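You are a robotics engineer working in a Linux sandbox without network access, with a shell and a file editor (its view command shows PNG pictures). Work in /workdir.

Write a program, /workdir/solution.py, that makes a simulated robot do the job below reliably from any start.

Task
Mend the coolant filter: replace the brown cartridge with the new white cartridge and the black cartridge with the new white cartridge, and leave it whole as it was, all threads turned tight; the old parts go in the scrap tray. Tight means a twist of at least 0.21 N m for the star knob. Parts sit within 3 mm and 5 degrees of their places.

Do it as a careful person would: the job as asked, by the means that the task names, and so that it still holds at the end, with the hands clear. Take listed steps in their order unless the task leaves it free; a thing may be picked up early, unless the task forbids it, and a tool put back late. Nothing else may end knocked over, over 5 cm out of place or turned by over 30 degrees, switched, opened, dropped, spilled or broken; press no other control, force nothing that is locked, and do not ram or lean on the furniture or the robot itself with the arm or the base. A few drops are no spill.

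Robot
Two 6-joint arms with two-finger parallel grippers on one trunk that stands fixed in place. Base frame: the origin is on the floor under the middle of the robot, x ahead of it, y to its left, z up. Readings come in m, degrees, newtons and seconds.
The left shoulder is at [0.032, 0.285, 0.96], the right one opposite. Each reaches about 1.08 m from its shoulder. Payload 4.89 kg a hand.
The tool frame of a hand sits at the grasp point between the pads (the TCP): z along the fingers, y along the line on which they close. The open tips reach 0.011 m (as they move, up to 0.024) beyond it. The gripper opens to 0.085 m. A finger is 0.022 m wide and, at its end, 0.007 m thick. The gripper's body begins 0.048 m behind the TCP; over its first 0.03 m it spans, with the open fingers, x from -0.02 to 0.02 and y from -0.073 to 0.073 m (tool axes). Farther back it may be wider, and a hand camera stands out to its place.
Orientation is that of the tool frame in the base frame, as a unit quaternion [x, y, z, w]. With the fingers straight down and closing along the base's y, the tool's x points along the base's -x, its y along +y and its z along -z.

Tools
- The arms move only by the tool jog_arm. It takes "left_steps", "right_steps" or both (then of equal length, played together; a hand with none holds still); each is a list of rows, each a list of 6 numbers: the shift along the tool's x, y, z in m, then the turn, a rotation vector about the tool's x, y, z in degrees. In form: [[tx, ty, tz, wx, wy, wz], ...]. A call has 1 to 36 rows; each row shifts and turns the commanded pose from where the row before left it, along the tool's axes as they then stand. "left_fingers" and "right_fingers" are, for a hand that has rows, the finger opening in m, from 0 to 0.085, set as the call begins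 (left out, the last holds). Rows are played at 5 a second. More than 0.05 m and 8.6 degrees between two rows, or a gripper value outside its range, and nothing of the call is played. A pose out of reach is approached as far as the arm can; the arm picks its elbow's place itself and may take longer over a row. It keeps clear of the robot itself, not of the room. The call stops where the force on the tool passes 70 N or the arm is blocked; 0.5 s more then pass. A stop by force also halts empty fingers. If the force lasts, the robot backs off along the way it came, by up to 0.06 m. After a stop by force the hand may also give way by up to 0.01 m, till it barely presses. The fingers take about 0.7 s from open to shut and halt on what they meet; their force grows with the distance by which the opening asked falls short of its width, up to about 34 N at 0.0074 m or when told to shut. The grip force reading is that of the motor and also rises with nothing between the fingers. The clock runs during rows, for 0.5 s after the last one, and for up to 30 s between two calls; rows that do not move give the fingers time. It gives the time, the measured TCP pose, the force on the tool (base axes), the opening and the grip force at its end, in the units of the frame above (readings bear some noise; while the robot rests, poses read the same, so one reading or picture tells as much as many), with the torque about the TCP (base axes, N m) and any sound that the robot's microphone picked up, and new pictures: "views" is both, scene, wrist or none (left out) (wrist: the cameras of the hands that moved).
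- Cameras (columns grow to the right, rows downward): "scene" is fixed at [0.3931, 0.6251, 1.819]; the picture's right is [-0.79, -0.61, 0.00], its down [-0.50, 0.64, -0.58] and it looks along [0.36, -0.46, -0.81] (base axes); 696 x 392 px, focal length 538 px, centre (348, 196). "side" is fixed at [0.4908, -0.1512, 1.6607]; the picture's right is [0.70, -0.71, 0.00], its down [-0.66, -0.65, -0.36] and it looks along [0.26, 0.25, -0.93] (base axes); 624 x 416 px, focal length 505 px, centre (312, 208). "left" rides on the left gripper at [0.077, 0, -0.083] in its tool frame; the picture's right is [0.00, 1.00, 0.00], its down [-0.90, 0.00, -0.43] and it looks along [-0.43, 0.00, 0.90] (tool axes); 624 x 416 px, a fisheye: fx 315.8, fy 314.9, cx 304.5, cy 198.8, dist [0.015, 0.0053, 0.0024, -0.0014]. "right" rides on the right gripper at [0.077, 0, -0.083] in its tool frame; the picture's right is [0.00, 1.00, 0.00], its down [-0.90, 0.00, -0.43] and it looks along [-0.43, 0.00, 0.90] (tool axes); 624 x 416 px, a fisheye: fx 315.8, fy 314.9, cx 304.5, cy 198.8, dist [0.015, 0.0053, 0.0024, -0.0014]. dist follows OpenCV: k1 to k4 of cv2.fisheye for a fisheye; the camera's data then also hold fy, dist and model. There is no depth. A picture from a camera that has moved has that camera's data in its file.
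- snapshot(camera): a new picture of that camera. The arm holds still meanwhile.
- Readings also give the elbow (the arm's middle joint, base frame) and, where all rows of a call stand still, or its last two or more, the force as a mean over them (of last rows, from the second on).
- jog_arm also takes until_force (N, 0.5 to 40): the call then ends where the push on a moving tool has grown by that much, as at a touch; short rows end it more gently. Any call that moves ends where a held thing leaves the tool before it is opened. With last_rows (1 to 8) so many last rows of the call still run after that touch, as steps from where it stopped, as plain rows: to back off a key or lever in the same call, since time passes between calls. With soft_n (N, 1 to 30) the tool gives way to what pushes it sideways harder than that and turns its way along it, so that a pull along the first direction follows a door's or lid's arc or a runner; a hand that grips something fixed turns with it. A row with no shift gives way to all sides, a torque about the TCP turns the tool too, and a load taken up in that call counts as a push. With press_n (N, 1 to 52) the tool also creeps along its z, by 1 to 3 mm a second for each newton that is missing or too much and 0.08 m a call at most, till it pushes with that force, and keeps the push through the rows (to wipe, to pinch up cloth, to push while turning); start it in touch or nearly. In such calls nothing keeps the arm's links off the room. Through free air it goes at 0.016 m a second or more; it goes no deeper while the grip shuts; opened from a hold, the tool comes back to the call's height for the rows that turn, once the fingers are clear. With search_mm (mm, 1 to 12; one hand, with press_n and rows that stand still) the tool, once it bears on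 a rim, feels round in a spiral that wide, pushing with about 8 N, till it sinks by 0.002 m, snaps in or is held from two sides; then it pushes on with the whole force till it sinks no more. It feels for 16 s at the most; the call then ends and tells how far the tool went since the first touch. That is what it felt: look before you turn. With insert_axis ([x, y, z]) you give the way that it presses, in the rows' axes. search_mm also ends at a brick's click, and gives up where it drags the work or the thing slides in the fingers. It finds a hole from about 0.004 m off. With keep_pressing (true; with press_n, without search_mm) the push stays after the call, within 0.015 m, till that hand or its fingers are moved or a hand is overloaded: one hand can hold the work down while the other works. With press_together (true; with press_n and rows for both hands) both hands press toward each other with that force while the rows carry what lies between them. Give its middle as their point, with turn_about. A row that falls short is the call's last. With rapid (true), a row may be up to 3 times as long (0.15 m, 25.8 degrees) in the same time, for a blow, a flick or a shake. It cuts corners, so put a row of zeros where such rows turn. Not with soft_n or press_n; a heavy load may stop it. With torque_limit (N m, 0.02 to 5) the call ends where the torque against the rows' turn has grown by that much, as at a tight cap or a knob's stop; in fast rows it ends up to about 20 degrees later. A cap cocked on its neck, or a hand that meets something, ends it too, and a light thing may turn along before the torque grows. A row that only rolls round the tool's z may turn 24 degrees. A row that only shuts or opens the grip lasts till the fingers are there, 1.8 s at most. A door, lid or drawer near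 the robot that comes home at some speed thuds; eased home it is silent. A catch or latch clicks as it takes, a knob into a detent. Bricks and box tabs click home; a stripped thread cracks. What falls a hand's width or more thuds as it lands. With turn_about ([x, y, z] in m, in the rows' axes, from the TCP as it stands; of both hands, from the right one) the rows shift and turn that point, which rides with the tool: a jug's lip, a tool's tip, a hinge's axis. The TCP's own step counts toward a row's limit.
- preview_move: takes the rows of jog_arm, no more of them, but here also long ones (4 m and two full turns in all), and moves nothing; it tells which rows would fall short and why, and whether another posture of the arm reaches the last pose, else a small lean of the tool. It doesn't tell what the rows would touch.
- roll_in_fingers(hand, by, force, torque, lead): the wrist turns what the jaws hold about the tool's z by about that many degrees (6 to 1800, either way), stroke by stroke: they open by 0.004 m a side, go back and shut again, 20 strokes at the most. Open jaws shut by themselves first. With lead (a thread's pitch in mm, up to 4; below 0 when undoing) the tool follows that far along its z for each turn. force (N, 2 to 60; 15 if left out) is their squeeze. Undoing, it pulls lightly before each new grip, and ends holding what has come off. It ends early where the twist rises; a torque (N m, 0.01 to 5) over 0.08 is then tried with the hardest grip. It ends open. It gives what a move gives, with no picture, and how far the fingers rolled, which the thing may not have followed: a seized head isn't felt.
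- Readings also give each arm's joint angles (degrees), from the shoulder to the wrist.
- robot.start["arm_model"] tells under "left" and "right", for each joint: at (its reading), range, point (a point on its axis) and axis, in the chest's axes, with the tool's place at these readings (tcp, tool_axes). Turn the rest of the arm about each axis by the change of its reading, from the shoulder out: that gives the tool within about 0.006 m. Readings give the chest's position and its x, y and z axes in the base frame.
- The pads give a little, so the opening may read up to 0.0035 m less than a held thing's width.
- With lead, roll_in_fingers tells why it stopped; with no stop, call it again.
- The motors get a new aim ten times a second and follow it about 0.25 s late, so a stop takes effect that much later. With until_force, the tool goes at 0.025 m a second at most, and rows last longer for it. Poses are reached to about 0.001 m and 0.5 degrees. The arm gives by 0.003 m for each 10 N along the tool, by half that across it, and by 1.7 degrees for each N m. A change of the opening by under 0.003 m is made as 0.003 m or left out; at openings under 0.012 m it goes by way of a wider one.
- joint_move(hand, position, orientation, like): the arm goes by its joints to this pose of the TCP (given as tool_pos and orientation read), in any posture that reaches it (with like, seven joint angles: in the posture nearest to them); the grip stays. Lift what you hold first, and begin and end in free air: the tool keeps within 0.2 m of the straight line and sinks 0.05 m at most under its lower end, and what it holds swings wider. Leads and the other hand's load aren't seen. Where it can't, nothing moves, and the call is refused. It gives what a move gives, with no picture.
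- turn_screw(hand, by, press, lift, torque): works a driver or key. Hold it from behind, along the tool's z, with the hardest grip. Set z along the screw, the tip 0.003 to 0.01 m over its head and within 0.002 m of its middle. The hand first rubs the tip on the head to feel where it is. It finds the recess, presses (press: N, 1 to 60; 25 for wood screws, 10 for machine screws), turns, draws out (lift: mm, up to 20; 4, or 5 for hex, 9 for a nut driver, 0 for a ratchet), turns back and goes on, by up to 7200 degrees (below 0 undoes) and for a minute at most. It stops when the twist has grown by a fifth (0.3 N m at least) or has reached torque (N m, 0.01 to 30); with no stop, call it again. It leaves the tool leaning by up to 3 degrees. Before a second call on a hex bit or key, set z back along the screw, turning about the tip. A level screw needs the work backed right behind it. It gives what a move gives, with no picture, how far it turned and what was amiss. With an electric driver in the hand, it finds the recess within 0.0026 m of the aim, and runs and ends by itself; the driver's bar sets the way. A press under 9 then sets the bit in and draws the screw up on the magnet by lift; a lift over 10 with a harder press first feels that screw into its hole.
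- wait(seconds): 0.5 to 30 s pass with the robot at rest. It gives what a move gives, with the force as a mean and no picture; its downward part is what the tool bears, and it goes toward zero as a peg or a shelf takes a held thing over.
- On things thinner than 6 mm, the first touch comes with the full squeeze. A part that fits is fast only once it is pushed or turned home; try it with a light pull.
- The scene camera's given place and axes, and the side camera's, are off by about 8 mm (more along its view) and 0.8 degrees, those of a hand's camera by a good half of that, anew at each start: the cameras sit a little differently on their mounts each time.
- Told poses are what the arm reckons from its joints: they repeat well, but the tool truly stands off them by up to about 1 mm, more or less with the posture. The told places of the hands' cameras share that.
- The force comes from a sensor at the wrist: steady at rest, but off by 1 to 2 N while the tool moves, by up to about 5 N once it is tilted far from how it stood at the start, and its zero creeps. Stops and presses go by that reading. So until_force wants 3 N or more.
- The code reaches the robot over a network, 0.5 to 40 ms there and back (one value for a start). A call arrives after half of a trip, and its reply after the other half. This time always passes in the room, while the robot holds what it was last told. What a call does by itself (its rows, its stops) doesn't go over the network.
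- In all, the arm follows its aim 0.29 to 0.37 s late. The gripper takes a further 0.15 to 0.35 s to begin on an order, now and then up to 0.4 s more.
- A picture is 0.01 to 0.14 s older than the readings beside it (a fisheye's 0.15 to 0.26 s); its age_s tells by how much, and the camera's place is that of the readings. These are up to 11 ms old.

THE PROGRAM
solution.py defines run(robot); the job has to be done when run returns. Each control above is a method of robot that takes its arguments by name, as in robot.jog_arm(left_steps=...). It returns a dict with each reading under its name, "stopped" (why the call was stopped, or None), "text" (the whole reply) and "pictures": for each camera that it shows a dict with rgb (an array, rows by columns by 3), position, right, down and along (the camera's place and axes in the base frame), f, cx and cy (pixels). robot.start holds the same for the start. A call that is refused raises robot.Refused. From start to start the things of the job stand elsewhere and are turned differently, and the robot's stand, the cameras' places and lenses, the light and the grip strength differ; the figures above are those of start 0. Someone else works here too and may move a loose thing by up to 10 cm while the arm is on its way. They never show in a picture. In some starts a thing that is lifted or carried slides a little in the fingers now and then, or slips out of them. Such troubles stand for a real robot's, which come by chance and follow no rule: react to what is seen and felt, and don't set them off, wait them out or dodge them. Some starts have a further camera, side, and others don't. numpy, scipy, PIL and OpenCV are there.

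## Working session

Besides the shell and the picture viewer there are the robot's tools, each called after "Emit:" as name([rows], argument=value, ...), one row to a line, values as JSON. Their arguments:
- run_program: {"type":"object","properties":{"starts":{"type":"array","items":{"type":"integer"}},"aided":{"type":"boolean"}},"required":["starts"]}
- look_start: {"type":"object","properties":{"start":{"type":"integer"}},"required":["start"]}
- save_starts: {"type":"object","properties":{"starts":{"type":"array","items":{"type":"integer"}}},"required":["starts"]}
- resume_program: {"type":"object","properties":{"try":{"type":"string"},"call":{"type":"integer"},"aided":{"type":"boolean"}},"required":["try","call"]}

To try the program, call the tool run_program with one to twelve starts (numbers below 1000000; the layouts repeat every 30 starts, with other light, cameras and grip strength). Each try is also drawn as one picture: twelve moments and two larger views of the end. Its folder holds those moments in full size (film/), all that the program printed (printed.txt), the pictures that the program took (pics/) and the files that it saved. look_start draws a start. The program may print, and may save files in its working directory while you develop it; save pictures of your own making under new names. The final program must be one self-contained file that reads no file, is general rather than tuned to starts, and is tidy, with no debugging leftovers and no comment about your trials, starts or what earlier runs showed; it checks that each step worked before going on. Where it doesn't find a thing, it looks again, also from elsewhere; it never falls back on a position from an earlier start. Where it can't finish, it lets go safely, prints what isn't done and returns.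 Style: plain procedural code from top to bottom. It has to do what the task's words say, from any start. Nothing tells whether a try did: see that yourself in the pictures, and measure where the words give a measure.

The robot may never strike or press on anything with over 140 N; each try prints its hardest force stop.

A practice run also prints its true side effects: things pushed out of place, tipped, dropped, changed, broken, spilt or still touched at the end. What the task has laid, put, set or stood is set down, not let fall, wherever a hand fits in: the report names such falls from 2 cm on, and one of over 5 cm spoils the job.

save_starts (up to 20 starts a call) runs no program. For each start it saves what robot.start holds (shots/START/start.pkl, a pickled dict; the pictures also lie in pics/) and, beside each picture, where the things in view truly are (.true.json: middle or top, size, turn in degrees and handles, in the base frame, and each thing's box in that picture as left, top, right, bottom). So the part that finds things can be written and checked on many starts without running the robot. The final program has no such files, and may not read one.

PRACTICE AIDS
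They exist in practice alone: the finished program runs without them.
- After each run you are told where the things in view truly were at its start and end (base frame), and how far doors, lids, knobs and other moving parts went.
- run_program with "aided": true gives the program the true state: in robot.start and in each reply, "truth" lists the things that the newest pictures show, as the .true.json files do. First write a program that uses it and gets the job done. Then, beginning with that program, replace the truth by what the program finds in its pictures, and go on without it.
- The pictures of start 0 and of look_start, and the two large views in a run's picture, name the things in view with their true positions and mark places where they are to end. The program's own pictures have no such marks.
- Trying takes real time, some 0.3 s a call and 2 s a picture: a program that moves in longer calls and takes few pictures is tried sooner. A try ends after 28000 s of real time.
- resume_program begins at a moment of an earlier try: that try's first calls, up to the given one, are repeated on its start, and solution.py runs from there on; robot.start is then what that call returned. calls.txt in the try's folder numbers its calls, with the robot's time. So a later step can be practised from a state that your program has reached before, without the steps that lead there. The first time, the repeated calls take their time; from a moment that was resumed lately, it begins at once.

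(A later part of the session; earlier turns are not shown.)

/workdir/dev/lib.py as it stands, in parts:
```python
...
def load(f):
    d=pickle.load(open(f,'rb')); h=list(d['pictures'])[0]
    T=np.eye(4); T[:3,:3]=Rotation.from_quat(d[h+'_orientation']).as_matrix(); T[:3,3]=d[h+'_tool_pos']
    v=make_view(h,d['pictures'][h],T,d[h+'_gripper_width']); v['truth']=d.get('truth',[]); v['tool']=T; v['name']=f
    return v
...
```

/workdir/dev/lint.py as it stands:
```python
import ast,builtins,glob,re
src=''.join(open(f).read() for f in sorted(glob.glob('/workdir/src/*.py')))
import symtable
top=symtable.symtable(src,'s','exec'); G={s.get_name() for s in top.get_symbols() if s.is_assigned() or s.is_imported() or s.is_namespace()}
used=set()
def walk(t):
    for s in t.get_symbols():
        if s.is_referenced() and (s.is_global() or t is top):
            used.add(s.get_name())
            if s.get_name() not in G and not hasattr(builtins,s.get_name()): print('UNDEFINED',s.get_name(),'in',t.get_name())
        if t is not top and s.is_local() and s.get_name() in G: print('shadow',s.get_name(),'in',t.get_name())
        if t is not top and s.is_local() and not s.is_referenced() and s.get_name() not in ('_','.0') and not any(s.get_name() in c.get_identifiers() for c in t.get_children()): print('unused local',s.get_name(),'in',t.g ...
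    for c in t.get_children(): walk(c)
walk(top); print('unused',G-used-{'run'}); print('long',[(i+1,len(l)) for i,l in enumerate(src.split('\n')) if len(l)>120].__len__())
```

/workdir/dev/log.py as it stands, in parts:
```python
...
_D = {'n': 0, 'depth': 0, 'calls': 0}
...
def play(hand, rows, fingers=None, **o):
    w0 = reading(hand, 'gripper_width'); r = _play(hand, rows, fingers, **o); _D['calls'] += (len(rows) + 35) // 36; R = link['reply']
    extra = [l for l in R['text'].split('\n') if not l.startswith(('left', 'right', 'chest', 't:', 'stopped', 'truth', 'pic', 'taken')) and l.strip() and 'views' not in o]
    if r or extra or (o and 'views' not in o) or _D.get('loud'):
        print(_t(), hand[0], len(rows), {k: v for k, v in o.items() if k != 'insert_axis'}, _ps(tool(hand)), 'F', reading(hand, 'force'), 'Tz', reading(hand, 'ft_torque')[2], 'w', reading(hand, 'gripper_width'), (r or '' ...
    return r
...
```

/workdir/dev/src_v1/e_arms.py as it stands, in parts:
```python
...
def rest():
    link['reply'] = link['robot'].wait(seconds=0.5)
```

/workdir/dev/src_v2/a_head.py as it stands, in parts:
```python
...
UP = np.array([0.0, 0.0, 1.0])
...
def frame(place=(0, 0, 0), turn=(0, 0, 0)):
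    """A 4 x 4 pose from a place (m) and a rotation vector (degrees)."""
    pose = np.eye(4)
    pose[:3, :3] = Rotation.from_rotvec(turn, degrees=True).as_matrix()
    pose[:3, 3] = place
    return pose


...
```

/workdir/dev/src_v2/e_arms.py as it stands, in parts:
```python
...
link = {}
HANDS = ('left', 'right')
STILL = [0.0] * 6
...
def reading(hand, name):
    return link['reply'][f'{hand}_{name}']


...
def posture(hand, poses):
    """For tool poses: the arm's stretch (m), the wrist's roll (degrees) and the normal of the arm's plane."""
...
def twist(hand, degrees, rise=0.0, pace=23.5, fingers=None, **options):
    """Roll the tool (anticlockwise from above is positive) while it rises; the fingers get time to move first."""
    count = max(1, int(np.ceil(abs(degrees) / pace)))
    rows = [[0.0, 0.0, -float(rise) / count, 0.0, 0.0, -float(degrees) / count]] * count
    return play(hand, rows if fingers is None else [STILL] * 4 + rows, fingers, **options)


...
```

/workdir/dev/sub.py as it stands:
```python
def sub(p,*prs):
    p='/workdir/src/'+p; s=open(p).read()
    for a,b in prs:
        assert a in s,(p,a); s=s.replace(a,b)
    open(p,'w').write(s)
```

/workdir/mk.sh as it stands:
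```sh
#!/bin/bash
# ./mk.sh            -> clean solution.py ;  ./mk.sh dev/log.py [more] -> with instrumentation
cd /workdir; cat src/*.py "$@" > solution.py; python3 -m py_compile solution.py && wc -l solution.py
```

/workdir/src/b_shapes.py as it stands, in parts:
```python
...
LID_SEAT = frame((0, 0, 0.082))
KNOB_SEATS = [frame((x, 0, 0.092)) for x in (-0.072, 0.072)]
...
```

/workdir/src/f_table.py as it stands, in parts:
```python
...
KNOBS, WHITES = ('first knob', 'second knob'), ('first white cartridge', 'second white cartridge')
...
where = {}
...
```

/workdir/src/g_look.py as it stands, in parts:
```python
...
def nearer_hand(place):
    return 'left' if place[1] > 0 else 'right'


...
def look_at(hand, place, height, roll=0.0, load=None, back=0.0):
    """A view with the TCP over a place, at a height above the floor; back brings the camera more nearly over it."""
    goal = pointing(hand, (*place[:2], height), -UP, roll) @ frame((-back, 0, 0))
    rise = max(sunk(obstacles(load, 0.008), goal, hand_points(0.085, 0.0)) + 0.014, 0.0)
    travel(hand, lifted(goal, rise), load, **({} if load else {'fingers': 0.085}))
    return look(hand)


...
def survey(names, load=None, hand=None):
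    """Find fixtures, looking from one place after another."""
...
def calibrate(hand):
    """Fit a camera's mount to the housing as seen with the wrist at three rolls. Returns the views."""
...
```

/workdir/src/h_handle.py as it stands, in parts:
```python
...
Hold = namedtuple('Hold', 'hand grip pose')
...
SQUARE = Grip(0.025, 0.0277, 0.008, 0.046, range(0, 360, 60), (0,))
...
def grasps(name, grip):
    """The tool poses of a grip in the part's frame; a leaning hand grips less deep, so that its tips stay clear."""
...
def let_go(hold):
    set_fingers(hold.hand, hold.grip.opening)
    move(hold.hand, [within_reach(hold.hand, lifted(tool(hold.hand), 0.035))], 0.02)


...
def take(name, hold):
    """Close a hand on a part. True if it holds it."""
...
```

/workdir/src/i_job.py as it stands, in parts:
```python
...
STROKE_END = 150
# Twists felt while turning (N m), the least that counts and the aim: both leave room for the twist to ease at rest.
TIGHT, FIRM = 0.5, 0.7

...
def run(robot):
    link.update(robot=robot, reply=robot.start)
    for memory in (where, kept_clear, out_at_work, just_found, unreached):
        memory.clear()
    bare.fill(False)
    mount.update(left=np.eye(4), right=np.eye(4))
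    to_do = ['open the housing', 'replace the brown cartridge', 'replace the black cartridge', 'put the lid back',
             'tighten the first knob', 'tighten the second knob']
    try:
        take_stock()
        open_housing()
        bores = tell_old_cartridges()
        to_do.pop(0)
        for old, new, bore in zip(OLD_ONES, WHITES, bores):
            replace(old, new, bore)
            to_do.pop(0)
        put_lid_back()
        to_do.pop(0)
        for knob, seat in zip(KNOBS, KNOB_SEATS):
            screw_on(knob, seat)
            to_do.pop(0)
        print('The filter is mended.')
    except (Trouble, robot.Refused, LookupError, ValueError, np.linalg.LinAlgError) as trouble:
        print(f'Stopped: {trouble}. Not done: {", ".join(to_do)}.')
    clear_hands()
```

Emit:
resume_program(try="029_start96", call=287, aided=true)

```text
start 96: the program ran to its end; ended at 806 s after 132 calls; force stops 0; side effects: none; picture: runs/033_start96/film.png
truly, at the start (base frame, m): filter housing middle [0.7, 0.036, 0.793], turned -121.0 degrees; white cartridge middle [0.757, 0.277, 0.788], turned -99.0 degrees; white cartridge middle [0.832, 0.265, 0.788], turned -99.0 degrees; filter lid middle [0.7, 0.036, 0.835], turned -121.0 degrees; star knob middle [0.737, 0.097, 0.848], turned -121.0 degrees; star knob middle [0.662, -0.025, 0.848], turned -121.0 degrees; scrap tray top [0.737, -0.2, 0.746], turned -96.0 degrees; scrap tray middle [0.737, -0.2, 0.759], turned -96.0 degrees; cartridge stand middle [0.795, 0.271, 0.749], turned -99.0 degrees; blue hose plug middle [0.634, 0.51, 0.747], turned 170.0 degrees; yellow hose plug middle [0.662, 0.51, 0.747], turned 170.0 degrees; yellow hose plug middle [0.606, 0.51, 0.747], turned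 170.0 degrees; blue hose plug middle [0.69, 0.51, 0.747], turned 170.0 degrees; blue hose plug middle [0.578, 0.51, 0.747], turned 170.0 degrees; yellow hose plug middle [0.718, 0.51, 0.747], turned 170.0 degrees; blue hose plug middle [0.746, 0.51, 0.747], turned 170.0 degrees
truly, at the end (base frame, m): filter housing middle [0.7, 0.036, 0.793], turned -122.0 degrees; white cartridge middle [0.717, 0.062, 0.799], turned -107.0 degrees; white cartridge middle [0.683, 0.008, 0.799], turned -117.0 degrees; filter lid middle [0.7, 0.036, 0.835], turned -122.0 degrees; star knob middle [0.717, 0.199, 0.755], turned -8.0 degrees; star knob middle [0.662, -0.026, 0.848], turned -38.0 degrees; brown cartridge middle [0.694, -0.176, 0.787], turned -136.0 degrees; black cartridge middle [0.789, -0.185, 0.787], turned -135.0 degrees; scrap tray top [0.737, -0.2, 0.746], turned -96.0 degrees; scrap tray middle [0.737, -0.2, 0.759], turned -96.0 degrees; coolant filter leaflet middle [0.97, -0.03, 0.873], turned -92.0 degrees; blue hose plug middle [0.578, 0.51, 0.747], turned 170.0 degrees; yellow hose plug middle [0.606, 0.51, 0.747], turned 170.0 degrees; blue hose plug middle [0.634, 0.51, 0.747], turned 170.0 degrees; cartridge stand middle [0.795, 0.271, 0.749], turned -99.0 degrees; yellow hose plug middle [0.662, 0.51, 0.747], turned 170.0 degrees
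T 75.2 (-36.0, [-122.0]) [0.78, 0.47, 0.39, 0.28, 0.32, 0.31, 0.25, 0.31, 0.37] 0.0297 | T 72.1 (-37.0, [-122.0]) [0.8, 0.71, 0.46, 0.37, 0.35, 0.46, 0.49, 0.46, 0.43] 0.03 | T 69.1 (-38.0, [-122.0]) [0.76, 0.52, 0.45, 0.4, 0.31, 0.33, 0.27, 0.27, 0.36] 0.0305 | T 66.1 (-38.0, [-122.0]) [0.7, 0.47, 0.37, 0.3, 0.23, 0.28, 0.28, 0.42, 0.4] 0.0308 | T 63.0 (-38.0, [-122.0]) [0.69, 0.28, 0.37, 0.5, 0.28, 0.35, 0.38, 0.37, 0.26] 0.0313 | T (-38.0, [-122.0])
```

```bash
cd /workdir && cut -c1-170 runs/033_start96/log.txt
```

```text
T (5.0, [-122.0]) -77.10184401948706
 688.7 c1  > tighten right
 689.6 c2 . r 1 {} [0.6621 -0.0265 0.8740 y123.0 t179.8] F [-0.3, -2.1, 0.9] Tz 0.22 w 0.0275 
 690.5 c3 . r 1 {} [0.6621 -0.0265 0.8740 y120.2 t179.8] F [0.2, -0.9, 0.6] Tz 0.23 w 0.0275 
 691.4 c4 . r 1 {} [0.6621 -0.0265 0.8740 y117.1 t179.6] F [-0.4, -1.4, 0.7] Tz 0.25 w 0.0275 
 692.3 c5 . r 1 {} [0.6620 -0.0265 0.8740 y114.4 t179.6] F [0.3, -1.3, 0.2] Tz 0.29 w 0.0275 
 693.2 c6 . r 1 {} [0.6620 -0.0265 0.8740 y111.4 t179.8] F [-3.5, -1.0, 2.3] Tz 0.5 w 0.0275 
 694.0 c7 . r 1 {} [0.6620 -0.0266 0.8740 y108.6 t179.8] F [-0.9, 0.0, -0.1] Tz 0.54 w 0.0275 
 694.9 c8 . r 1 {} [0.6620 -0.0266 0.8740 y105.5 t179.8] F [-0.7, 1.2, -0.3] Tz 0.63 w 0.0281 
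 695.8 c9 . r 1 {} [0.6619 -0.0265 0.8740 y102.9 t179.8] F [-0.1, -0.2, -0.7] Tz 0.69 w 0.0281 
 696.7 c10 . r 1 {} [0.6619 -0.0265 0.8740 y99.8 t179.7] F [-0.7, -0.5, 0.9] Tz 0.71 w 0.0281 
 697.6 c11 . r 1 {} [0.6619 -0.0265 0.8740 y97.0 t179.7] F [0.6, -0.2, -0.2] Tz 0.79 w 0.0281 
 697.6 c11  < tighten = True  q cpu0.0
T 96.0 (-23.0, [-122.0]) [0.79, 0.53, 0.39, 0.32, 0.32, 0.25, 0.3, 0.35, 0.34] 0.0281
T 93.0 (-26.0, [-122.0]) [0.87, 0.65, 0.46, 0.28, 0.24, 0.17, 0.22, 0.38, 0.44] 0.0281
T 90.0 (-28.0, [-122.0]) [0.95, 0.82, 0.61, 0.59, 0.56, 0.5, 0.5, 0.48, 0.47] 0.0281
T 87.6 (-31.0, [-122.0]) [0.86, 0.58, 0.31, 0.27, 0.25, 0.4, 0.24, 0.22, 0.53] 0.0281
T 84.2 (-33.0, [-122.0]) [0.95, 0.58, 0.67, 0.6, 0.51, 0.4, 0.48, 0.57, 0.5] 0.0284
T 81.4 (-34.0, [-122.0]) [0.99, 0.65, 0.48, 0.29, 0.3, 0.54, 0.45, 0.45, 0.22] 0.0289
T 78.2 (-35.0, [-122.0]) [0.86, 0.64, 0.53, 0.43, 0.27, 0.28, 0.19, 0.3, 0.44] 0.0292
T 75.2 (-36.0, [-122.0]) [0.78, 0.47, 0.39, 0.28, 0.32, 0.31, 0.25, 0.31, 0.37] 0.0297
T 72.1 (-37.0, [-122.0]) [0.8, 0.71, 0.46, 0.37, 0.35, 0.46, 0.49, 0.46, 0.43] 0.03
T 69.1 (-38.0, [-122.0]) [0.76, 0.52, 0.45, 0.4, 0.31, 0.33, 0.27, 0.27, 0.36] 0.0305
T 66.1 (-38.0, [-122.0]) [0.7, 0.47, 0.37, 0.3, 0.23, 0.28, 0.28, 0.42, 0.4] 0.0308
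T 63.0 (-38.0, [-122.0]) [0.69, 0.28, 0.37, 0.5, 0.28, 0.35, 0.38, 0.37, 0.26] 0.0313
T (-38.0, [-122.0])
```

```bash
cd /workdir && cat > /tmp/ed.py <<'EOF'
exec(open('/workdir/dev/sub.py').read())
sub('i_job.py',("LookupError, ValueError, np.linalg.LinAlgError)","LookupError, ValueError)"),
("# Twists felt while turning (N m), the least that counts and the aim: both leave room for the twist to ease at rest.\n",
 "# The twist while turning (N m) that counts as tight, and the one aimed at; both keep a margin over the 0.21 asked for.\n"))
EOF
python3 /tmp/ed.py; ./mk.sh; python3 dev/lint.py | grep -E "UNDEF|^unused \{|long"; grep -n -i -E "debug|trial|start [0-9]|pickle|open\(|truth|DEV" solution.py; grep -n "#" solution.py | grep -v -- "-----"; md5sum solution.py; cp solution.py dev/solution_v3.py
python3 - <<'EOF'
import pickle,glob
for f in sorted(glob.glob('/workdir/runs/029_start93/v*.pkl')):
    s=pickle.load(open(f,'rb')); t=[(t['name'],t['centre'],t['size']) for t in s['truth'] if ('brown' in t['name'] or 'black' in t['name']) and 'centre' in t]
    if len(t)==2: print(f,t); break
EOF
```

```text
1603 solution.py
unused {'SIDE_ON'}
long 0
463:            trials = np.tile(pose, (120, 1, 1))
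464:            trials[:, :3, :3] = Rotation.from_rotvec(changes[:, 3:], degrees=True).as_matrix() @ pose[:3, :3]
465:            trials[:, :3, 3] += changes[:, :3] + (pose[:3, :3] - trials[:, :3, :3]) @ middle_of(shape)
466:            scores = rough_score(shape, trials, views, 1.0)
467:            pose = trials[np.argmax(scores)]
337:# Ranges of log brightness, red minus green and green minus blue, all relative to the table top, and of grain.
1029:# A way to hold a part: the height on its axis, its width there, how far the tips go past that point, the opening
1030:# to come with, the turns of the hand about the part's axis, its leans away from that axis (degrees), a cost, and how
1031:# far along the part's x the place of the grip lies.
1033:# A grip as taken, with the tool's pose in the part's frame.
1035:# Where a part may go: poses on a fixture (or in the base frame) with their costs, the grips and the lean of the hand
1036:# that will do there, how far above and beside the goal the part is held while the hand takes aim, and which hands.
1369:# The twist while turning (N m) that counts as tight, and the one aimed at; both keep a margin over the 0.21 asked for.
45913d59d186f62345b7f41746ed762f  solution.py
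/workdir/runs/029_start93/v017.pkl [('brown cartridge', [0.685, 0.067, 0.799], [0.042, 0.042, 0.082]), ('black cartridge', [0.738, 0.031, 0.799], [0.042, 0.042, 0.082])]
```

Emit:
run_program(starts=[98,99,100,101,102,103,104,105,106,107,108,109])

```text
start 98: the program ran to its end; ended at 806 s after 342 calls; force stops 0; side effects: none; picture: runs/034_start98/film.png
truly, at the start (base frame, m): filter housing middle [0.853, 0.062, 0.793], turned -106.0 degrees; white cartridge middle [0.743, 0.28, 0.788], turned -102.0 degrees; white cartridge middle [0.817, 0.264, 0.788], turned -102.0 degrees; filter lid middle [0.853, 0.062, 0.835], turned -106.0 degrees; star knob middle [0.874, 0.131, 0.848], turned -106.0 degrees; star knob middle [0.833, -0.007, 0.848], turned -106.0 degrees; scrap tray top [0.817, -0.17, 0.746], turned -96.0 degrees; yellow hose plug middle [0.656, 0.51, 0.747], turned 170.0 degrees; blue hose plug middle [0.684, 0.51, 0.747], turned 170.0 degrees; blue hose plug middle [0.628, 0.51, 0.747], turned 170.0 degrees; yellow hose plug middle [0.712, 0.51, 0.747], turned 170.0 degrees; blue hose plug middle [0.74, 0.51, 0.747], turned 170.0 degrees; yellow hose plug middle [0.768, 0.51, 0.747], turned 170.0 degrees; cartridge stand middle [0.78, 0.272, 0.749], turned -102.0 degrees; blue hose plug middle [0.796, 0.51, 0.747], turned 170.0 degrees; yellow hose plug middle [0.824, 0.51, 0.747], turned 170.0 degrees
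truly, at the end (base frame, m): filter housing middle [0.853, 0.062, 0.793], turned -107.0 degrees; white cartridge middle [0.863, 0.093, 0.799], turned -107.0 degrees; white cartridge middle [0.844, 0.031, 0.799], turned -122.0 degrees; filter lid middle [0.853, 0.061, 0.835], turned -107.0 degrees; star knob middle [0.874, 0.131, 0.848], turned -55.0 degrees; star knob middle [0.832, -0.007, 0.848], turned -25.0 degrees; brown cartridge middle [0.77, -0.144, 0.787], turned -134.0 degrees; black cartridge middle [0.868, -0.155, 0.787], turned -120.0 degrees; scrap tray top [0.817, -0.17, 0.746], turned -96.0 degrees; blue hose plug middle [0.628, 0.51, 0.747], turned 170.0 degrees; yellow hose plug middle [0.656, 0.51, 0.747], turned 170.0 degrees; blue hose plug middle [0.684, 0.51, 0.747], turned 170.0 degrees; yellow hose plug middle [0.712, 0.51, 0.747], turned 170.0 degrees
The filter is mended.

start 99: the program ran to its end; ended at 850 s after 341 calls; force stops 0; side effects: none; picture: runs/034_start99/film.png
truly, at the start (base frame, m): filter housing middle [0.784, 0.005, 0.793], turned -77.0 degrees; white cartridge middle [0.715, 0.228, 0.788], turned -116.0 degrees; white cartridge middle [0.783, 0.194, 0.788], turned -116.0 degrees; filter lid middle [0.784, 0.005, 0.835], turned -77.0 degrees; star knob middle [0.768, 0.076, 0.848], turned -77.0 degrees; star knob middle [0.8, -0.065, 0.848], turned -77.0 degrees; scrap tray top [0.654, -0.213, 0.746], turned -84.0 degrees; scrap tray middle [0.654, -0.213, 0.759], turned -84.0 degrees; blue hose plug middle [0.578, 0.46, 0.747], turned 170.0 degrees; yellow hose plug middle [0.606, 0.46, 0.747], turned 170.0 degrees; blue hose plug middle [0.634, 0.46, 0.747], turned 170.0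 degrees; cartridge stand middle [0.749, 0.211, 0.749], turned -116.0 degrees; yellow hose plug middle [0.662, 0.46, 0.747], turned 170.0 degrees; blue hose plug middle [0.69, 0.46, 0.747], turned 170.0 degrees; yellow hose plug middle [0.718, 0.46, 0.747], turned 170.0 degrees
truly, at the end (base frame, m): filter housing middle [0.783, 0.005, 0.793], turned -78.0 degrees; white cartridge middle [0.777, 0.036, 0.799], turned -138.0 degrees; white cartridge middle [0.79, -0.027, 0.799], turned -135.0 degrees; filter lid middle [0.783, 0.004, 0.835], turned -77.0 degrees; star knob middle [0.768, 0.075, 0.848], turned -40.0 degrees; star knob middle [0.798, -0.066, 0.848], turned -9.0 degrees; brown cartridge middle [0.699, -0.188, 0.787], turned -91.0 degrees; black cartridge middle [0.603, -0.198, 0.787], turned -90.0 degrees; scrap tray top [0.654, -0.213, 0.746], turned -84.0 degrees; blue hose plug middle [0.634, 0.46, 0.747], turned 170.0 degrees; yellow hose plug middle [0.662, 0.46, 0.747], turned 170.0 degrees; blue hose plug middle [0.69, 0.46, 0.747], turned 170.0 degrees; yellow hose plug middle [0.718, 0.46, 0.747], turned 170.0 degrees; blue hose plug middle [0.746, 0.46, 0.747], turned 170.0 degrees; yellow hose plug middle [0.774, 0.46, 0.747], turned 170.0 degrees
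The filter is mended.

start 100: the program ran to its end; ended at 802 s after 332 calls; force stops 0; side effects: none; picture: runs/034_start100/film.png
truly, at the start (base frame, m): filter housing middle [0.692, 0.096, 0.793], turned -33.0 degrees; white cartridge middle [0.695, 0.297, 0.788], turned -64.0 degrees; white cartridge middle [0.763, 0.33, 0.788], turned -64.0 degrees; filter lid middle [0.692, 0.096, 0.835], turned -33.0 degrees; star knob middle [0.631, 0.135, 0.848], turned -33.0 degrees; star knob middle [0.753, 0.057, 0.848], turned -33.0 degrees; scrap tray top [0.664, -0.148, 0.746], turned -104.0 degrees; scrap tray middle [0.664, -0.148, 0.759], turned -104.0 degrees; yellow hose plug middle [0.606, 0.56, 0.747], turned 170.0 degrees; blue hose plug middle [0.578, 0.56, 0.747], turned 170.0 degrees; blue hose plug middle [0.634, 0.56, 0.747], turned 170.0 degrees; cartridge stand middle [0.729, 0.313, 0.749], turned -64.0 degrees; yellow hose plug middle [0.662, 0.56, 0.747], turned 170.0 degrees; blue hose plug middle [0.69, 0.56, 0.747], turned 170.0 degrees; coolant filter leaflet middle [0.982, 0.026, 0.873], turned -94.0 degrees; yellow hose plug middle [0.718, 0.56, 0.747], turned 170.0 degrees
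truly, at the end (base frame, m): filter housing middle [0.69, 0.095, 0.793], turned -33.0 degrees; white cartridge middle [0.664, 0.112, 0.799], turned -78.0 degrees; white cartridge middle [0.717, 0.078, 0.799], turned -75.0 degrees; filter lid middle [0.69, 0.095, 0.835], turned -33.0 degrees; star knob middle [0.63, 0.134, 0.848], turned 51.0 degrees; star knob middle [0.751, 0.056, 0.848], turned 31.0 degrees; brown cartridge middle [0.625, -0.113, 0.787], turned -45.0 degrees; black cartridge middle [0.714, -0.138, 0.787], turned -46.0 degrees; scrap tray top [0.665, -0.148, 0.746], turned -104.0 degrees; blue hose plug middle [0.578, 0.56, 0.747], turned 170.0 degrees; yellow hose plug middle [0.606, 0.56, 0.747], turned 170.0 degrees; blue hose plug middle [0.634, 0.56, 0.747], turned 170.0 degrees; yellow hose plug middle [0.662, 0.56, 0.747], turned 170.0 degrees; blue hose plug middle [0.69, 0.56, 0.747], turned 170.0 degrees; yellow hose plug middle [0.718, 0.56, 0.747], turned 170.0 degrees; blue hose plug middle [0.746, 0.56, 0.747], turned 170.0 degrees
The filter is mended.

start 101: the program ran to its end; ended at 782 s after 331 calls; force stops 0; side effects: none; picture: runs/034_start101/film.png
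truly, at the start (base frame, m): filter housing middle [0.83, 0.078, 0.793], turned -117.0 degrees; white cartridge middle [0.805, 0.332, 0.788], turned -80.0 degrees; white cartridge middle [0.88, 0.346, 0.788], turned -80.0 degrees; filter lid middle [0.83, 0.078, 0.835], turned -117.0 degrees; star knob middle [0.863, 0.142, 0.848], turned -117.0 degrees; star knob middle [0.798, 0.013, 0.848], turned -117.0 degrees; scrap tray top [0.703, -0.143, 0.746], turned -97.0 degrees; scrap tray middle [0.703, -0.143, 0.759], turned -97.0 degrees
truly, at the end (base frame, m): filter housing middle [0.83, 0.077, 0.793], turned -117.0 degrees; white cartridge middle [0.845, 0.106, 0.799], turned -87.0 degrees; white cartridge middle [0.816, 0.049, 0.799], turned -102.0 degrees; filter lid middle [0.83, 0.077, 0.835], turned -117.0 degrees; star knob middle [0.863, 0.142, 0.848], turned -63.0 degrees; star knob middle [0.798, 0.013, 0.848], turned -32.0 degrees; brown cartridge middle [0.658, -0.114, 0.787], turned -134.0 degrees; black cartridge middle [0.753, -0.128, 0.787], turned -120.0 degrees; scrap tray top [0.703, -0.143, 0.746], turned -97.0 degrees; blue hose plug middle [0.628, 0.56, 0.747], turned 170.0 degrees; yellow hose plug middle [0.656, 0.56, 0.747], turned 170.0 degrees; blue hose plug middle [0.684, 0.56, 0.747], turned 170.0 degrees; yellow hose plug middle [0.712, 0.56, 0.747], turned 170.0 degrees; blue hose plug middle [0.74, 0.56, 0.747], turned 170.0 degrees; yellow hose plug middle [0.768, 0.56, 0.747], turned 170.0 degrees
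The filter is mended.

start 102: the program ran to its end; ended at 811 s after 324 calls; force stops 0; side effects: none; picture: runs/034_start102/film.png
truly, at the start (base frame, m): filter housing middle [0.733, -0.035, 0.793], turned -53.0 degrees; white cartridge middle [0.74, 0.151, 0.788], turned -94.0 degrees; white cartridge middle [0.815, 0.146, 0.788], turned -94.0 degrees; filter lid middle [0.733, -0.035, 0.835], turned -53.0 degrees; star knob middle [0.69, 0.023, 0.848], turned -53.0 degrees; star knob middle [0.776, -0.093, 0.848], turned -53.0 degrees; scrap tray top [0.756, -0.251, 0.746], turned -77.0 degrees; cartridge stand middle [0.777, 0.148, 0.749], turned -94.0 degrees; blue hose plug middle [0.628, 0.46, 0.747], turned 170.0 degrees; yellow hose plug middle [0.656, 0.46, 0.747], turned 170.0 degrees; blue hose plug middle [0.684, 0.46, 0.747], turned 170.0 degrees; yellow hose plug middle [0.712, 0.46, 0.747], turned 170.0 degrees; scrap tray middle [0.756, -0.251, 0.759], turned -77.0 degrees; blue hose plug middle [0.74, 0.46, 0.747], turned 170.0 degrees; yellow hose plug middle [0.768, 0.46, 0.747], turned 170.0 degrees; blue hose plug middle [0.796, 0.46, 0.747], turned 170.0 degrees
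truly, at the end (base frame, m): filter housing middle [0.733, -0.035, 0.793], turned -53.0 degrees; white cartridge middle [0.714, -0.009, 0.799], turned -113.0 degrees; white cartridge middle [0.752, -0.061, 0.799], turned -113.0 degrees; filter lid middle [0.732, -0.035, 0.835], turned -53.0 degrees; star knob middle [0.69, 0.023, 0.848], turned -45.0 degrees; star knob middle [0.776, -0.092, 0.848], turned 32.0 degrees; brown cartridge middle [0.707, -0.241, 0.787], turned -76.0 degrees; black cartridge middle [0.797, -0.221, 0.787], turned -61.0 degrees; scrap tray top [0.756, -0.251, 0.746], turned -77.0 degrees; yellow hose plug middle [0.768, 0.46, 0.747], turned 170.0 degrees
The filter is mended.

start 103: the program ran to its end; ended at 832 s after 341 calls; force stops 0; side effects: none; picture: runs/034_start103/film.png
truly, at the start (base frame, m): filter housing middle [0.705, 0.016, 0.793], turned -95.0 degrees; white cartridge middle [0.752, 0.282, 0.788], turned -79.0 degrees; white cartridge middle [0.826, 0.296, 0.788], turned -79.0 degrees; filter lid middle [0.705, 0.016, 0.835], turned -95.0 degrees; star knob middle [0.712, 0.087, 0.848], turned -95.0 degrees; star knob middle [0.699, -0.056, 0.848], turned -95.0 degrees; scrap tray top [0.796, -0.212, 0.746], turned -93.0 degrees; cartridge stand middle [0.789, 0.289, 0.749], turned -79.0 degrees; scrap tray middle [0.796, -0.212, 0.759], turned -93.0 degrees; blue hose plug middle [0.578, 0.51, 0.747], turned 170.0 degrees; yellow hose plug middle [0.606, 0.51, 0.747], turned 170.0 degrees; blue hose plug middle [0.634, 0.51, 0.747], turned 170.0 degrees
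truly, at the end (base frame, m): filter housing middle [0.704, 0.016, 0.793], turned -95.0 degrees; white cartridge middle [0.706, 0.048, 0.799], turned -109.0 degrees; white cartridge middle [0.701, -0.016, 0.799], turned -109.0 degrees; filter lid middle [0.704, 0.016, 0.835], turned -95.0 degrees; star knob middle [0.71, 0.088, 0.848], turned -12.0 degrees; star knob middle [0.698, -0.056, 0.848], turned -12.0 degrees; brown cartridge middle [0.75, -0.187, 0.787], turned -120.0 degrees; black cartridge middle [0.847, -0.192, 0.787], turned -120.0 degrees; scrap tray top [0.796, -0.212, 0.746], turned -93.0 degrees; blue hose plug middle [0.634, 0.51, 0.747], turned 170.0 degrees; yellow hose plug middle [0.662, 0.51, 0.747], turned 170.0 degrees; blue hose plug middle [0.69, 0.51, 0.747], turned 170.0 degrees; yellow hose plug middle [0.718, 0.51, 0.747], turned 170.0 degrees; blue hose plug middle [0.746, 0.51, 0.747], turned 170.0 degrees; yellow hose plug middle [0.774, 0.51, 0.747], turned 170.0 degrees
The filter is mended.

start 104: the program ran to its end; ended at 824 s after 340 calls; force stops 0; side effects: none; picture: runs/034_start104/film.png
truly, at the start (base frame, m): filter housing middle [0.746, -0.084, 0.793], turned -49.0 degrees; white cartridge middle [0.794, 0.192, 0.788], turned -99.0 degrees; white cartridge middle [0.869, 0.179, 0.788], turned -99.0 degrees; filter lid middle [0.746, -0.084, 0.835], turned -49.0 degrees; star knob middle [0.699, -0.029, 0.848], turned -49.0 degrees; star knob middle [0.794, -0.138, 0.848], turned -49.0 degrees; scrap tray top [0.744, -0.304, 0.746], turned -102.0 degrees; scrap tray middle [0.744, -0.304, 0.759], turned -102.0 degrees; blue hose plug middle [0.628, 0.41, 0.747], turned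 170.0 degrees; yellow hose plug middle [0.656, 0.41, 0.747], turned 170.0 degrees; cartridge stand middle [0.831, 0.185, 0.749], turned -99.0 degrees; blue hose plug middle [0.684, 0.41, 0.747], turned 170.0 degrees; yellow hose plug middle [0.712, 0.41, 0.747], turned 170.0 degrees; blue hose plug middle [0.74, 0.41, 0.747], turned 170.0 degrees; yellow hose plug middle [0.768, 0.41, 0.747], turned 170.0 degrees
truly, at the end (base frame, m): filter housing middle [0.746, -0.084, 0.793], turned -49.0 degrees; white cartridge middle [0.725, -0.06, 0.799], turned -123.0 degrees; white cartridge middle [0.767, -0.107, 0.799], turned -128.0 degrees; filter lid middle [0.746, -0.083, 0.835], turned -49.0 degrees; star knob middle [0.698, -0.029, 0.848], turned 35.0 degrees; star knob middle [0.793, -0.138, 0.848], turned 63.0 degrees; brown cartridge middle [0.698, -0.274, 0.787], turned -60.0 degrees; black cartridge middle [0.794, -0.295, 0.787], turned -60.0 degrees; scrap tray top [0.744, -0.304, 0.746], turned -102.0 degrees; blue hose plug middle [0.628, 0.41, 0.747], turned 170.0 degrees; yellow hose plug middle [0.656, 0.41, 0.747], turned 170.0 degrees; yellow hose plug middle [0.712, 0.41, 0.747], turned 170.0 degrees; blue hose plug middle [0.74, 0.41, 0.747], turned 170.0 degrees; yellow hose plug middle [0.768, 0.41, 0.747], turned 170.0 degrees
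The filter is mended.

start 105: the program ran to its end; ended at 845 s after 340 calls; force stops 0; side effects: none; picture: runs/034_start105/film.png
truly, at the start (base frame, m): filter housing middle [0.859, 0.007, 0.793], turned -66.0 degrees; white cartridge middle [0.824, 0.202, 0.788], turned -92.0 degrees; white cartridge middle [0.9, 0.2, 0.788], turned -92.0 degrees; filter lid middle [0.859, 0.007, 0.835], turned -66.0 degrees; star knob middle [0.829, 0.072, 0.848], turned -66.0 degrees; star knob middle [0.889, -0.059, 0.848], turned -66.0 degrees; scrap tray top [0.867, -0.207, 0.746], turned -80.0 degrees; scrap tray middle [0.867, -0.207, 0.759], turned -80.0 degrees
truly, at the end (base frame, m): filter housing middle [0.858, 0.007, 0.793], turned -66.0 degrees; white cartridge middle [0.845, 0.036, 0.799], turned -111.0 degrees; white cartridge middle [0.871, -0.023, 0.799], turned -108.0 degrees; filter lid middle [0.859, 0.006, 0.835], turned -66.0 degrees; star knob middle [0.828, 0.072, 0.848], turned 1.0 degrees; star knob middle [0.887, -0.059, 0.848], turned 13.0 degrees; brown cartridge middle [0.816, -0.195, 0.787], turned -89.0 degrees; black cartridge middle [0.913, -0.175, 0.787], turned -75.0 degrees; scrap tray top [0.867, -0.207, 0.746], turned -80.0 degrees; blue hose plug middle [0.678, 0.51, 0.747], turned 170.0 degrees; yellow hose plug middle [0.706, 0.51, 0.747], turned 170.0 degrees; blue hose plug middle [0.734, 0.51, 0.747], turned 170.0 degrees; yellow hose plug middle [0.762, 0.51, 0.747], turned 170.0 degrees; blue hose plug middle [0.79, 0.51, 0.747], turned 170.0 degrees
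The filter is mended.

start 106: the program ran to its end; ended at 836 s after 352 calls; force stops 0; side effects: none; picture: runs/034_start106/film.png
truly, at the start (base frame, m): filter housing middle [0.813, 0.045, 0.793], turned -83.0 degrees; white cartridge middle [0.874, 0.265, 0.788], turned -116.0 degrees; white cartridge middle [0.942, 0.231, 0.788], turned -116.0 degrees; filter lid middle [0.813, 0.045, 0.835], turned -83.0 degrees; star knob middle [0.803, 0.116, 0.848], turned -83.0 degrees; star knob middle [0.822, -0.026, 0.848], turned -83.0 degrees; scrap tray top [0.853, -0.162, 0.746], turned -97.0 degrees; scrap tray middle [0.853, -0.162, 0.759], turned -97.0 degrees
truly, at the end (base frame, m): filter housing middle [0.812, 0.045, 0.793], turned -83.0 degrees; white cartridge middle [0.809, 0.076, 0.799], turned -127.0 degrees; white cartridge middle [0.816, 0.013, 0.799], turned -126.0 degrees; filter lid middle [0.812, 0.045, 0.835], turned -83.0 degrees; star knob middle [0.803, 0.116, 0.848], turned -4.0 degrees; star knob middle [0.821, -0.027, 0.848], turned -45.0 degrees; brown cartridge middle [0.808, -0.138, 0.787], turned -105.0 degrees; black cartridge middle [0.902, -0.146, 0.787], turned -105.0 degrees; scrap tray top [0.853, -0.162, 0.746], turned -97.0 degrees; blue hose plug middle [0.728, 0.51, 0.747], turned 170.0 degrees; yellow hose plug middle [0.756, 0.51, 0.747], turned 170.0 degrees; blue hose plug middle [0.784, 0.51, 0.747], turned 170.0 degrees
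The filter is mended.

start 107: the program ran to its end; ended at 805 s after 339 calls; force stops 0; side effects: none; picture: runs/034_start107/film.png
truly, at the start (base frame, m): filter housing middle [0.695, 0.087, 0.793], turned -93.0 degrees; white cartridge middle [0.723, 0.297, 0.788], turned -64.0 degrees; white cartridge middle [0.792, 0.33, 0.788], turned -64.0 degrees; filter lid middle [0.695, 0.087, 0.835], turned -93.0 degrees; star knob middle [0.699, 0.159, 0.848], turned -93.0 degrees; star knob middle [0.691, 0.015, 0.848], turned -93.0 degrees; scrap tray top [0.803, -0.122, 0.746], turned -101.0 degrees; cartridge stand middle [0.757, 0.314, 0.749], turned -64.0 degrees; scrap tray middle [0.803, -0.122, 0.759], turned -101.0 degrees
truly, at the end (base frame, m): filter housing middle [0.695, 0.086, 0.793], turned -93.0 degrees; white cartridge middle [0.696, 0.118, 0.799], turned -79.0 degrees; white cartridge middle [0.693, 0.054, 0.799], turned -95.0 degrees; filter lid middle [0.695, 0.087, 0.835], turned -93.0 degrees; star knob middle [0.699, 0.158, 0.848], turned 5.0 degrees; star knob middle [0.69, 0.014, 0.848], turned 7.0 degrees; brown cartridge middle [0.758, -0.091, 0.787], turned -104.0 degrees; black cartridge middle [0.853, -0.111, 0.787], turned -105.0 degrees; scrap tray top [0.803, -0.122, 0.746], turned -101.0 degrees; blue hose plug middle [0.578, 0.56, 0.747], turned 170.0 degrees; yellow hose plug middle [0.606, 0.56, 0.747], turned 170.0 degrees; blue hose plug middle [0.634, 0.56, 0.747], turned 170.0 degrees; yellow hose plug middle [0.662, 0.56, 0.747], turned 170.0 degrees; blue hose plug middle [0.69, 0.56, 0.747], turned 170.0 degrees; yellow hose plug middle [0.718, 0.56, 0.747], turned 170.0 degrees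; blue hose plug middle [0.746, 0.56, 0.747], turned 170.0 degrees
The filter is mended.

start 108: the program ran to its end; ended at 821 s after 338 calls; force stops 0; side effects: none; picture: runs/034_start108/film.png
truly, at the start (base frame, m): filter housing middle [0.795, 0.019, 0.793], turned -110.0 degrees; white cartridge middle [0.802, 0.229, 0.788], turned -64.0 degrees; white cartridge middle [0.87, 0.263, 0.788], turned -64.0 degrees; filter lid middle [0.795, 0.019, 0.835], turned -110.0 degrees; star knob middle [0.82, 0.086, 0.848], turned -110.0 degrees; star knob middle [0.771, -0.049, 0.848], turned -110.0 degrees; scrap tray top [0.717, -0.214, 0.746], turned -97.0 degrees; yellow hose plug middle [0.656, 0.51, 0.747], turned 170.0 degrees; blue hose plug middle [0.684, 0.51, 0.747], turned 170.0 degrees; blue hose plug middle [0.628, 0.51, 0.747], turned 170.0 degrees; yellow hose plug middle [0.712, 0.51, 0.747], turned 170.0 degrees; blue hose plug middle [0.74, 0.51, 0.747], turned 170.0 degrees; yellow hose plug middle [0.768, 0.51, 0.747], turned 170.0 degrees; blue hose plug middle [0.796, 0.51, 0.747], turned 170.0 degrees; cartridge stand middle [0.836, 0.246, 0.749], turned -64.0 degrees; scrap tray middle [0.717, -0.214, 0.759], turned -97.0 degrees
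truly, at the end (base frame, m): filter housing middle [0.795, 0.019, 0.793], turned -110.0 degrees; white cartridge middle [0.807, 0.049, 0.799], turned -65.0 degrees; white cartridge middle [0.784, -0.011, 0.799], turned -96.0 degrees; filter lid middle [0.795, 0.019, 0.835], turned -110.0 degrees; star knob middle [0.82, 0.086, 0.848], turned -72.0 degrees; star knob middle [0.77, -0.049, 0.848], turned -25.0 degrees; brown cartridge middle [0.671, -0.186, 0.787], turned -120.0 degrees; black cartridge middle [0.766, -0.2, 0.787], turned -120.0 degrees; scrap tray top [0.717, -0.214, 0.746], turned -97.0 degrees; blue hose plug middle [0.628, 0.51, 0.747], turned 170.0 degrees; yellow hose plug middle [0.656, 0.51, 0.747], turned 170.0 degrees; blue hose plug middle [0.684, 0.51, 0.747], turned 170.0 degrees; yellow hose plug middle [0.712, 0.51, 0.747], turned 170.0 degrees; blue hose plug middle [0.74, 0.51, 0.747], turned 170.0 degrees; yellow hose plug middle [0.768, 0.51, 0.747], turned 170.0 degrees
The filter is mended.

start 109: the program ran to its end; ended at 796 s after 328 calls; force stops 0; side effects: none; picture: runs/034_start109/film.png
truly, at the start (base frame, m): filter housing middle [0.828, -0.015, 0.793], turned -55.0 degrees; white cartridge middle [0.735, 0.218, 0.788], turned -71.0 degrees; white cartridge middle [0.807, 0.243, 0.788], turned -71.0 degrees; filter lid middle [0.828, -0.015, 0.835], turned -55.0 degrees; star knob middle [0.787, 0.045, 0.848], turned -55.0 degrees; star knob middle [0.869, -0.074, 0.848], turned -55.0 degrees; scrap tray top [0.786, -0.244, 0.746], turned -83.0 degrees; scrap tray middle [0.786, -0.244, 0.759], turned -83.0 degrees; blue hose plug middle [0.628, 0.46, 0.747], turned 170.0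 degrees; cartridge stand middle [0.771, 0.231, 0.749], turned -71.0 degrees; yellow hose plug middle [0.656, 0.46, 0.747], turned 170.0 degrees
truly, at the end (base frame, m): filter housing middle [0.828, -0.014, 0.793], turned -55.0 degrees; white cartridge middle [0.81, 0.012, 0.799], turned -83.0 degrees; white cartridge middle [0.846, -0.041, 0.799], turned -84.0 degrees; filter lid middle [0.828, -0.015, 0.835], turned -55.0 degrees; star knob middle [0.787, 0.045, 0.848], turned 1.0 degrees; star knob middle [0.869, -0.074, 0.848], turned 29.0 degrees; brown cartridge middle [0.736, -0.229, 0.787], turned -74.0 degrees; black cartridge middle [0.831, -0.215, 0.787], turned -60.0 degrees; scrap tray top [0.786, -0.244, 0.746], turned -83.0 degrees; blue hose plug middle [0.628, 0.46, 0.747], turned 170.0 degrees; yellow hose plug middle [0.656, 0.46, 0.747], turned 170.0 degrees; blue hose plug middle [0.684, 0.46, 0.747], turned 170.0 degrees; yellow hose plug middle [0.712, 0.46, 0.747], turned 170.0 degrees; blue hose plug middle [0.74, 0.46, 0.747], turned 170.0 degrees; yellow hose plug middle [0.768, 0.46, 0.747], turned 170.0 degrees
The filter is mended.
```

View /workdir/runs/034_start106/film.png

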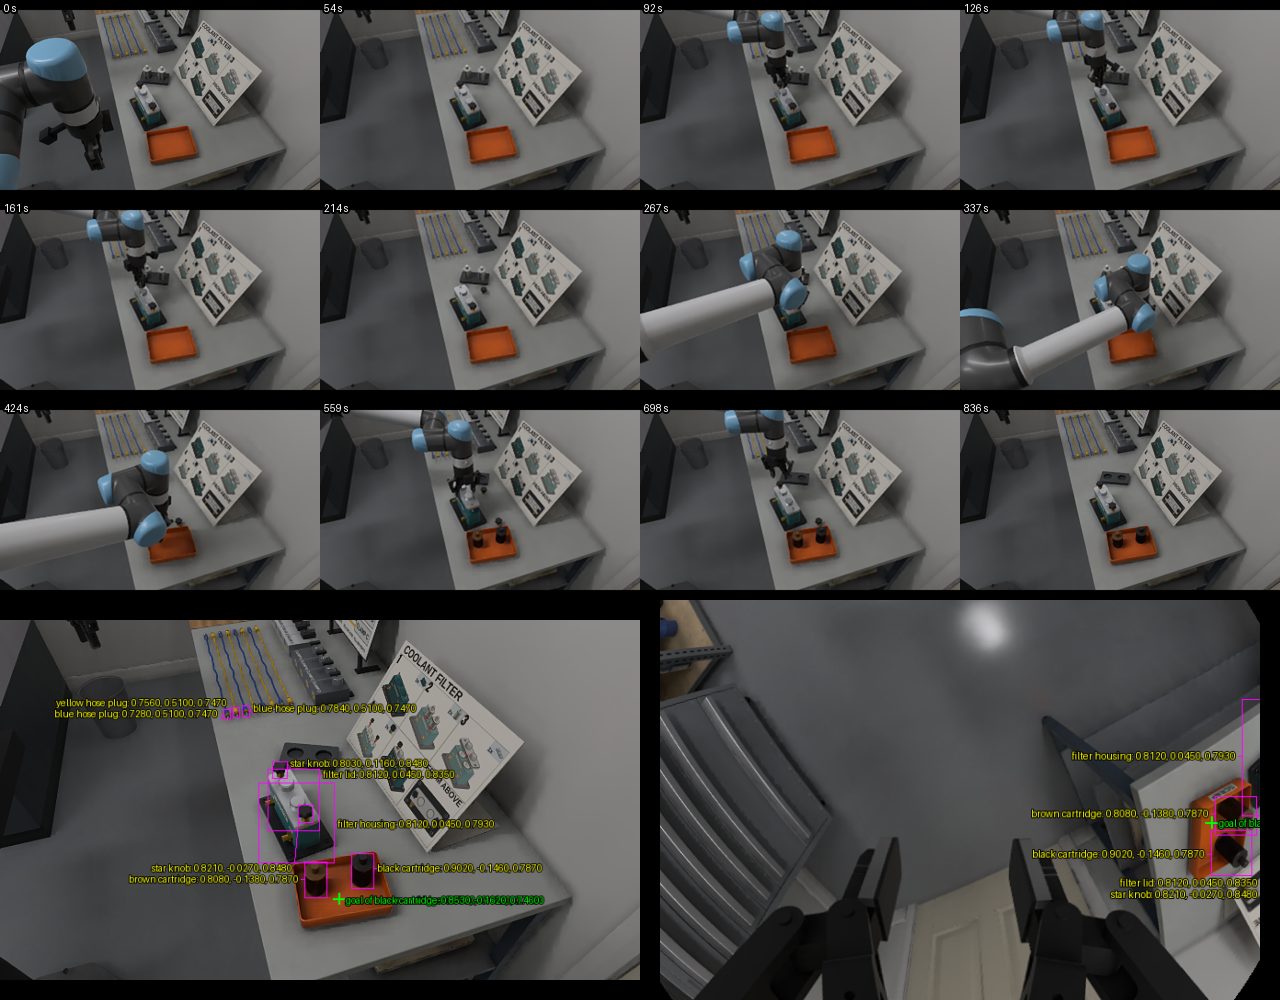

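```bash
cd /workdir && cat runs/034_start*/printed.txt | sort | uniq -c; ls runs/034_start106/film | head -20
```

```text
     12 The filter is mended.
00_0s.png
01_54s.png
02_92s.png
03_126s.png
04_161s.png
05_214s.png
06_267s.png
07_337s.png
08_424s.png
09_559s.png
10_698s.png
11_836s.png
```

```bash
cd /workdir && cat > dev/retorque.py <<'EOF'

# ---- DEV: measure how tight the knobs are after the job
def _run(robot):
    link.update(robot=robot, reply=robot.start)
    survey(['housing']); where['lid'] = where['housing'] @ LID_SEAT
    for hand in HANDS: calibrate(hand)
    for name, seat in zip(KNOBS, KNOB_SEATS):
        p = (where['housing'] @ seat)[:3, 3]; hand = nearer_hand(p); look_at(hand, p, 0.95)
        k = min([t for t in _D['truth'] if 'knob' in t['name'] and 'centre' in t], key=lambda t: np.linalg.norm(p - t['centre']))
        where[name] = frame(p, k['yaw'] * UP); poses = grasps(name, SQUARE)
        hold = Hold(hand, SQUARE, poses[np.argmin(np.abs(posture(hand, where[name] @ poses)[1]))])
        if not take(name, hold): print('no take'); continue
        for _ in range(2):
            twist(hand, -3); out = [reading(hand, 'ft_torque')[2]]
            for _ in range(7): play(hand, [STILL]); out.append(reading(hand, 'ft_torque')[2])
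            print('T', name, out)
        let_go(hold)
EOF
./mk.sh dev/log.py dev/retorque.py
```

```text
1684 solution.py
```

Emit:
resume_program(try="034_start104", call=340, aided=true)

```text
start 104: the program ran to its end; ended at 884 s after 19 calls; force stops 0; side effects: none; picture: runs/035_start104/film.png
truly, at the start (base frame, m): filter housing middle [0.746, -0.084, 0.793], turned -49.0 degrees; white cartridge middle [0.794, 0.192, 0.788], turned -99.0 degrees; white cartridge middle [0.869, 0.179, 0.788], turned -99.0 degrees; filter lid middle [0.746, -0.084, 0.835], turned -49.0 degrees; star knob middle [0.699, -0.029, 0.848], turned -49.0 degrees; star knob middle [0.794, -0.138, 0.848], turned -49.0 degrees; scrap tray top [0.744, -0.304, 0.746], turned -102.0 degrees; scrap tray middle [0.744, -0.304, 0.759], turned -102.0 degrees; blue hose plug middle [0.628, 0.41, 0.747], turned 170.0 degrees; yellow hose plug middle [0.656, 0.41, 0.747], turned 170.0 degrees; cartridge stand middle [0.831, 0.185, 0.749], turned -99.0 degrees; blue hose plug middle [0.684, 0.41, 0.747], turned 170.0 degrees; yellow hose plug middle [0.712, 0.41, 0.747], turned 170.0 degrees; blue hose plug middle [0.74, 0.41, 0.747], turned 170.0 degrees; yellow hose plug middle [0.768, 0.41, 0.747], turned 170.0 degrees
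truly, at the end (base frame, m): filter housing middle [0.746, -0.084, 0.793], turned -49.0 degrees; white cartridge middle [0.725, -0.06, 0.799], turned -123.0 degrees; white cartridge middle [0.767, -0.107, 0.799], turned -128.0 degrees; filter lid middle [0.746, -0.083, 0.835], turned -49.0 degrees; star knob middle [0.698, -0.029, 0.848], turned 35.0 degrees; star knob middle [0.793, -0.138, 0.848], turned 63.0 degrees; brown cartridge middle [0.698, -0.274, 0.787], turned -60.0 degrees; black cartridge middle [0.794, -0.295, 0.787], turned -60.0 degrees; scrap tray top [0.744, -0.304, 0.746], turned -102.0 degrees; cartridge stand middle [0.831, 0.185, 0.749], turned -99.0 degrees; scrap tray middle [0.744, -0.304, 0.759], turned -102.0 degrees; coolant filter leaflet middle [1.031, -0.121, 0.873], turned -84.0 degrees; blue hose plug middle [0.628, 0.41, 0.747], turned 170.0 degrees; yellow hose plug middle [0.656, 0.41, 0.747], turned 170.0 degrees; blue hose plug middle [0.684, 0.41, 0.747], turned 170.0 degrees; yellow hose plug middle [0.712, 0.41, 0.747], turned 170.0 degrees
ontinue
           ~~~~^^^^^^^^^^^^
  File "solution.py", line 1631, in g
    try: r = f(*a, **k)
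             ~^^^^^^^^^
  File "solution.py", line 1190, in take
    if not see_again(name, hand):
           ~~~~~~~~~^^^^^^^^^^^^
  File "solution.py", line 1005, in see_again
    if rides_on(name, base):
       ~~~~~~~~^^^^^^^^^^^^
  File "solution.py", line 763, in rides_on
    offset = apply(np.linalg.inv(where[base]), middle(name))
                                 ~~~~~^^^^^^
KeyError: 'tray'
    if rides_on(name, base): |        ~~~~~~~~^^^^^^^^^^^^ |   File "solution.py", line 763, in rides_on |     offset = apply(np.linalg.inv(where[base]), middle(name)) |                                  ~~~~~^^^^^^ | KeyError: 'tray'
```

```bash
cd /workdir && grep -E "^T|no take|Error" runs/035_start104/log.txt; ./mk.sh; md5sum solution.py dev/solution_v3.py
```

```text
Traceback (most recent call last):
KeyError: 'tray'
1603 solution.py
45913d59d186f62345b7f41746ed762f  solution.py
45913d59d186f62345b7f41746ed762f  dev/solution_v3.py
```

```bash
cd /workdir && sed -i "s/    survey(\['housing'\]); /    globals()['FIXTURES'] = ('housing',); survey(['housing']); /" dev/retorque.py && ./mk.sh dev/log.py dev/retorque.py
```

```text
1684 solution.py
```

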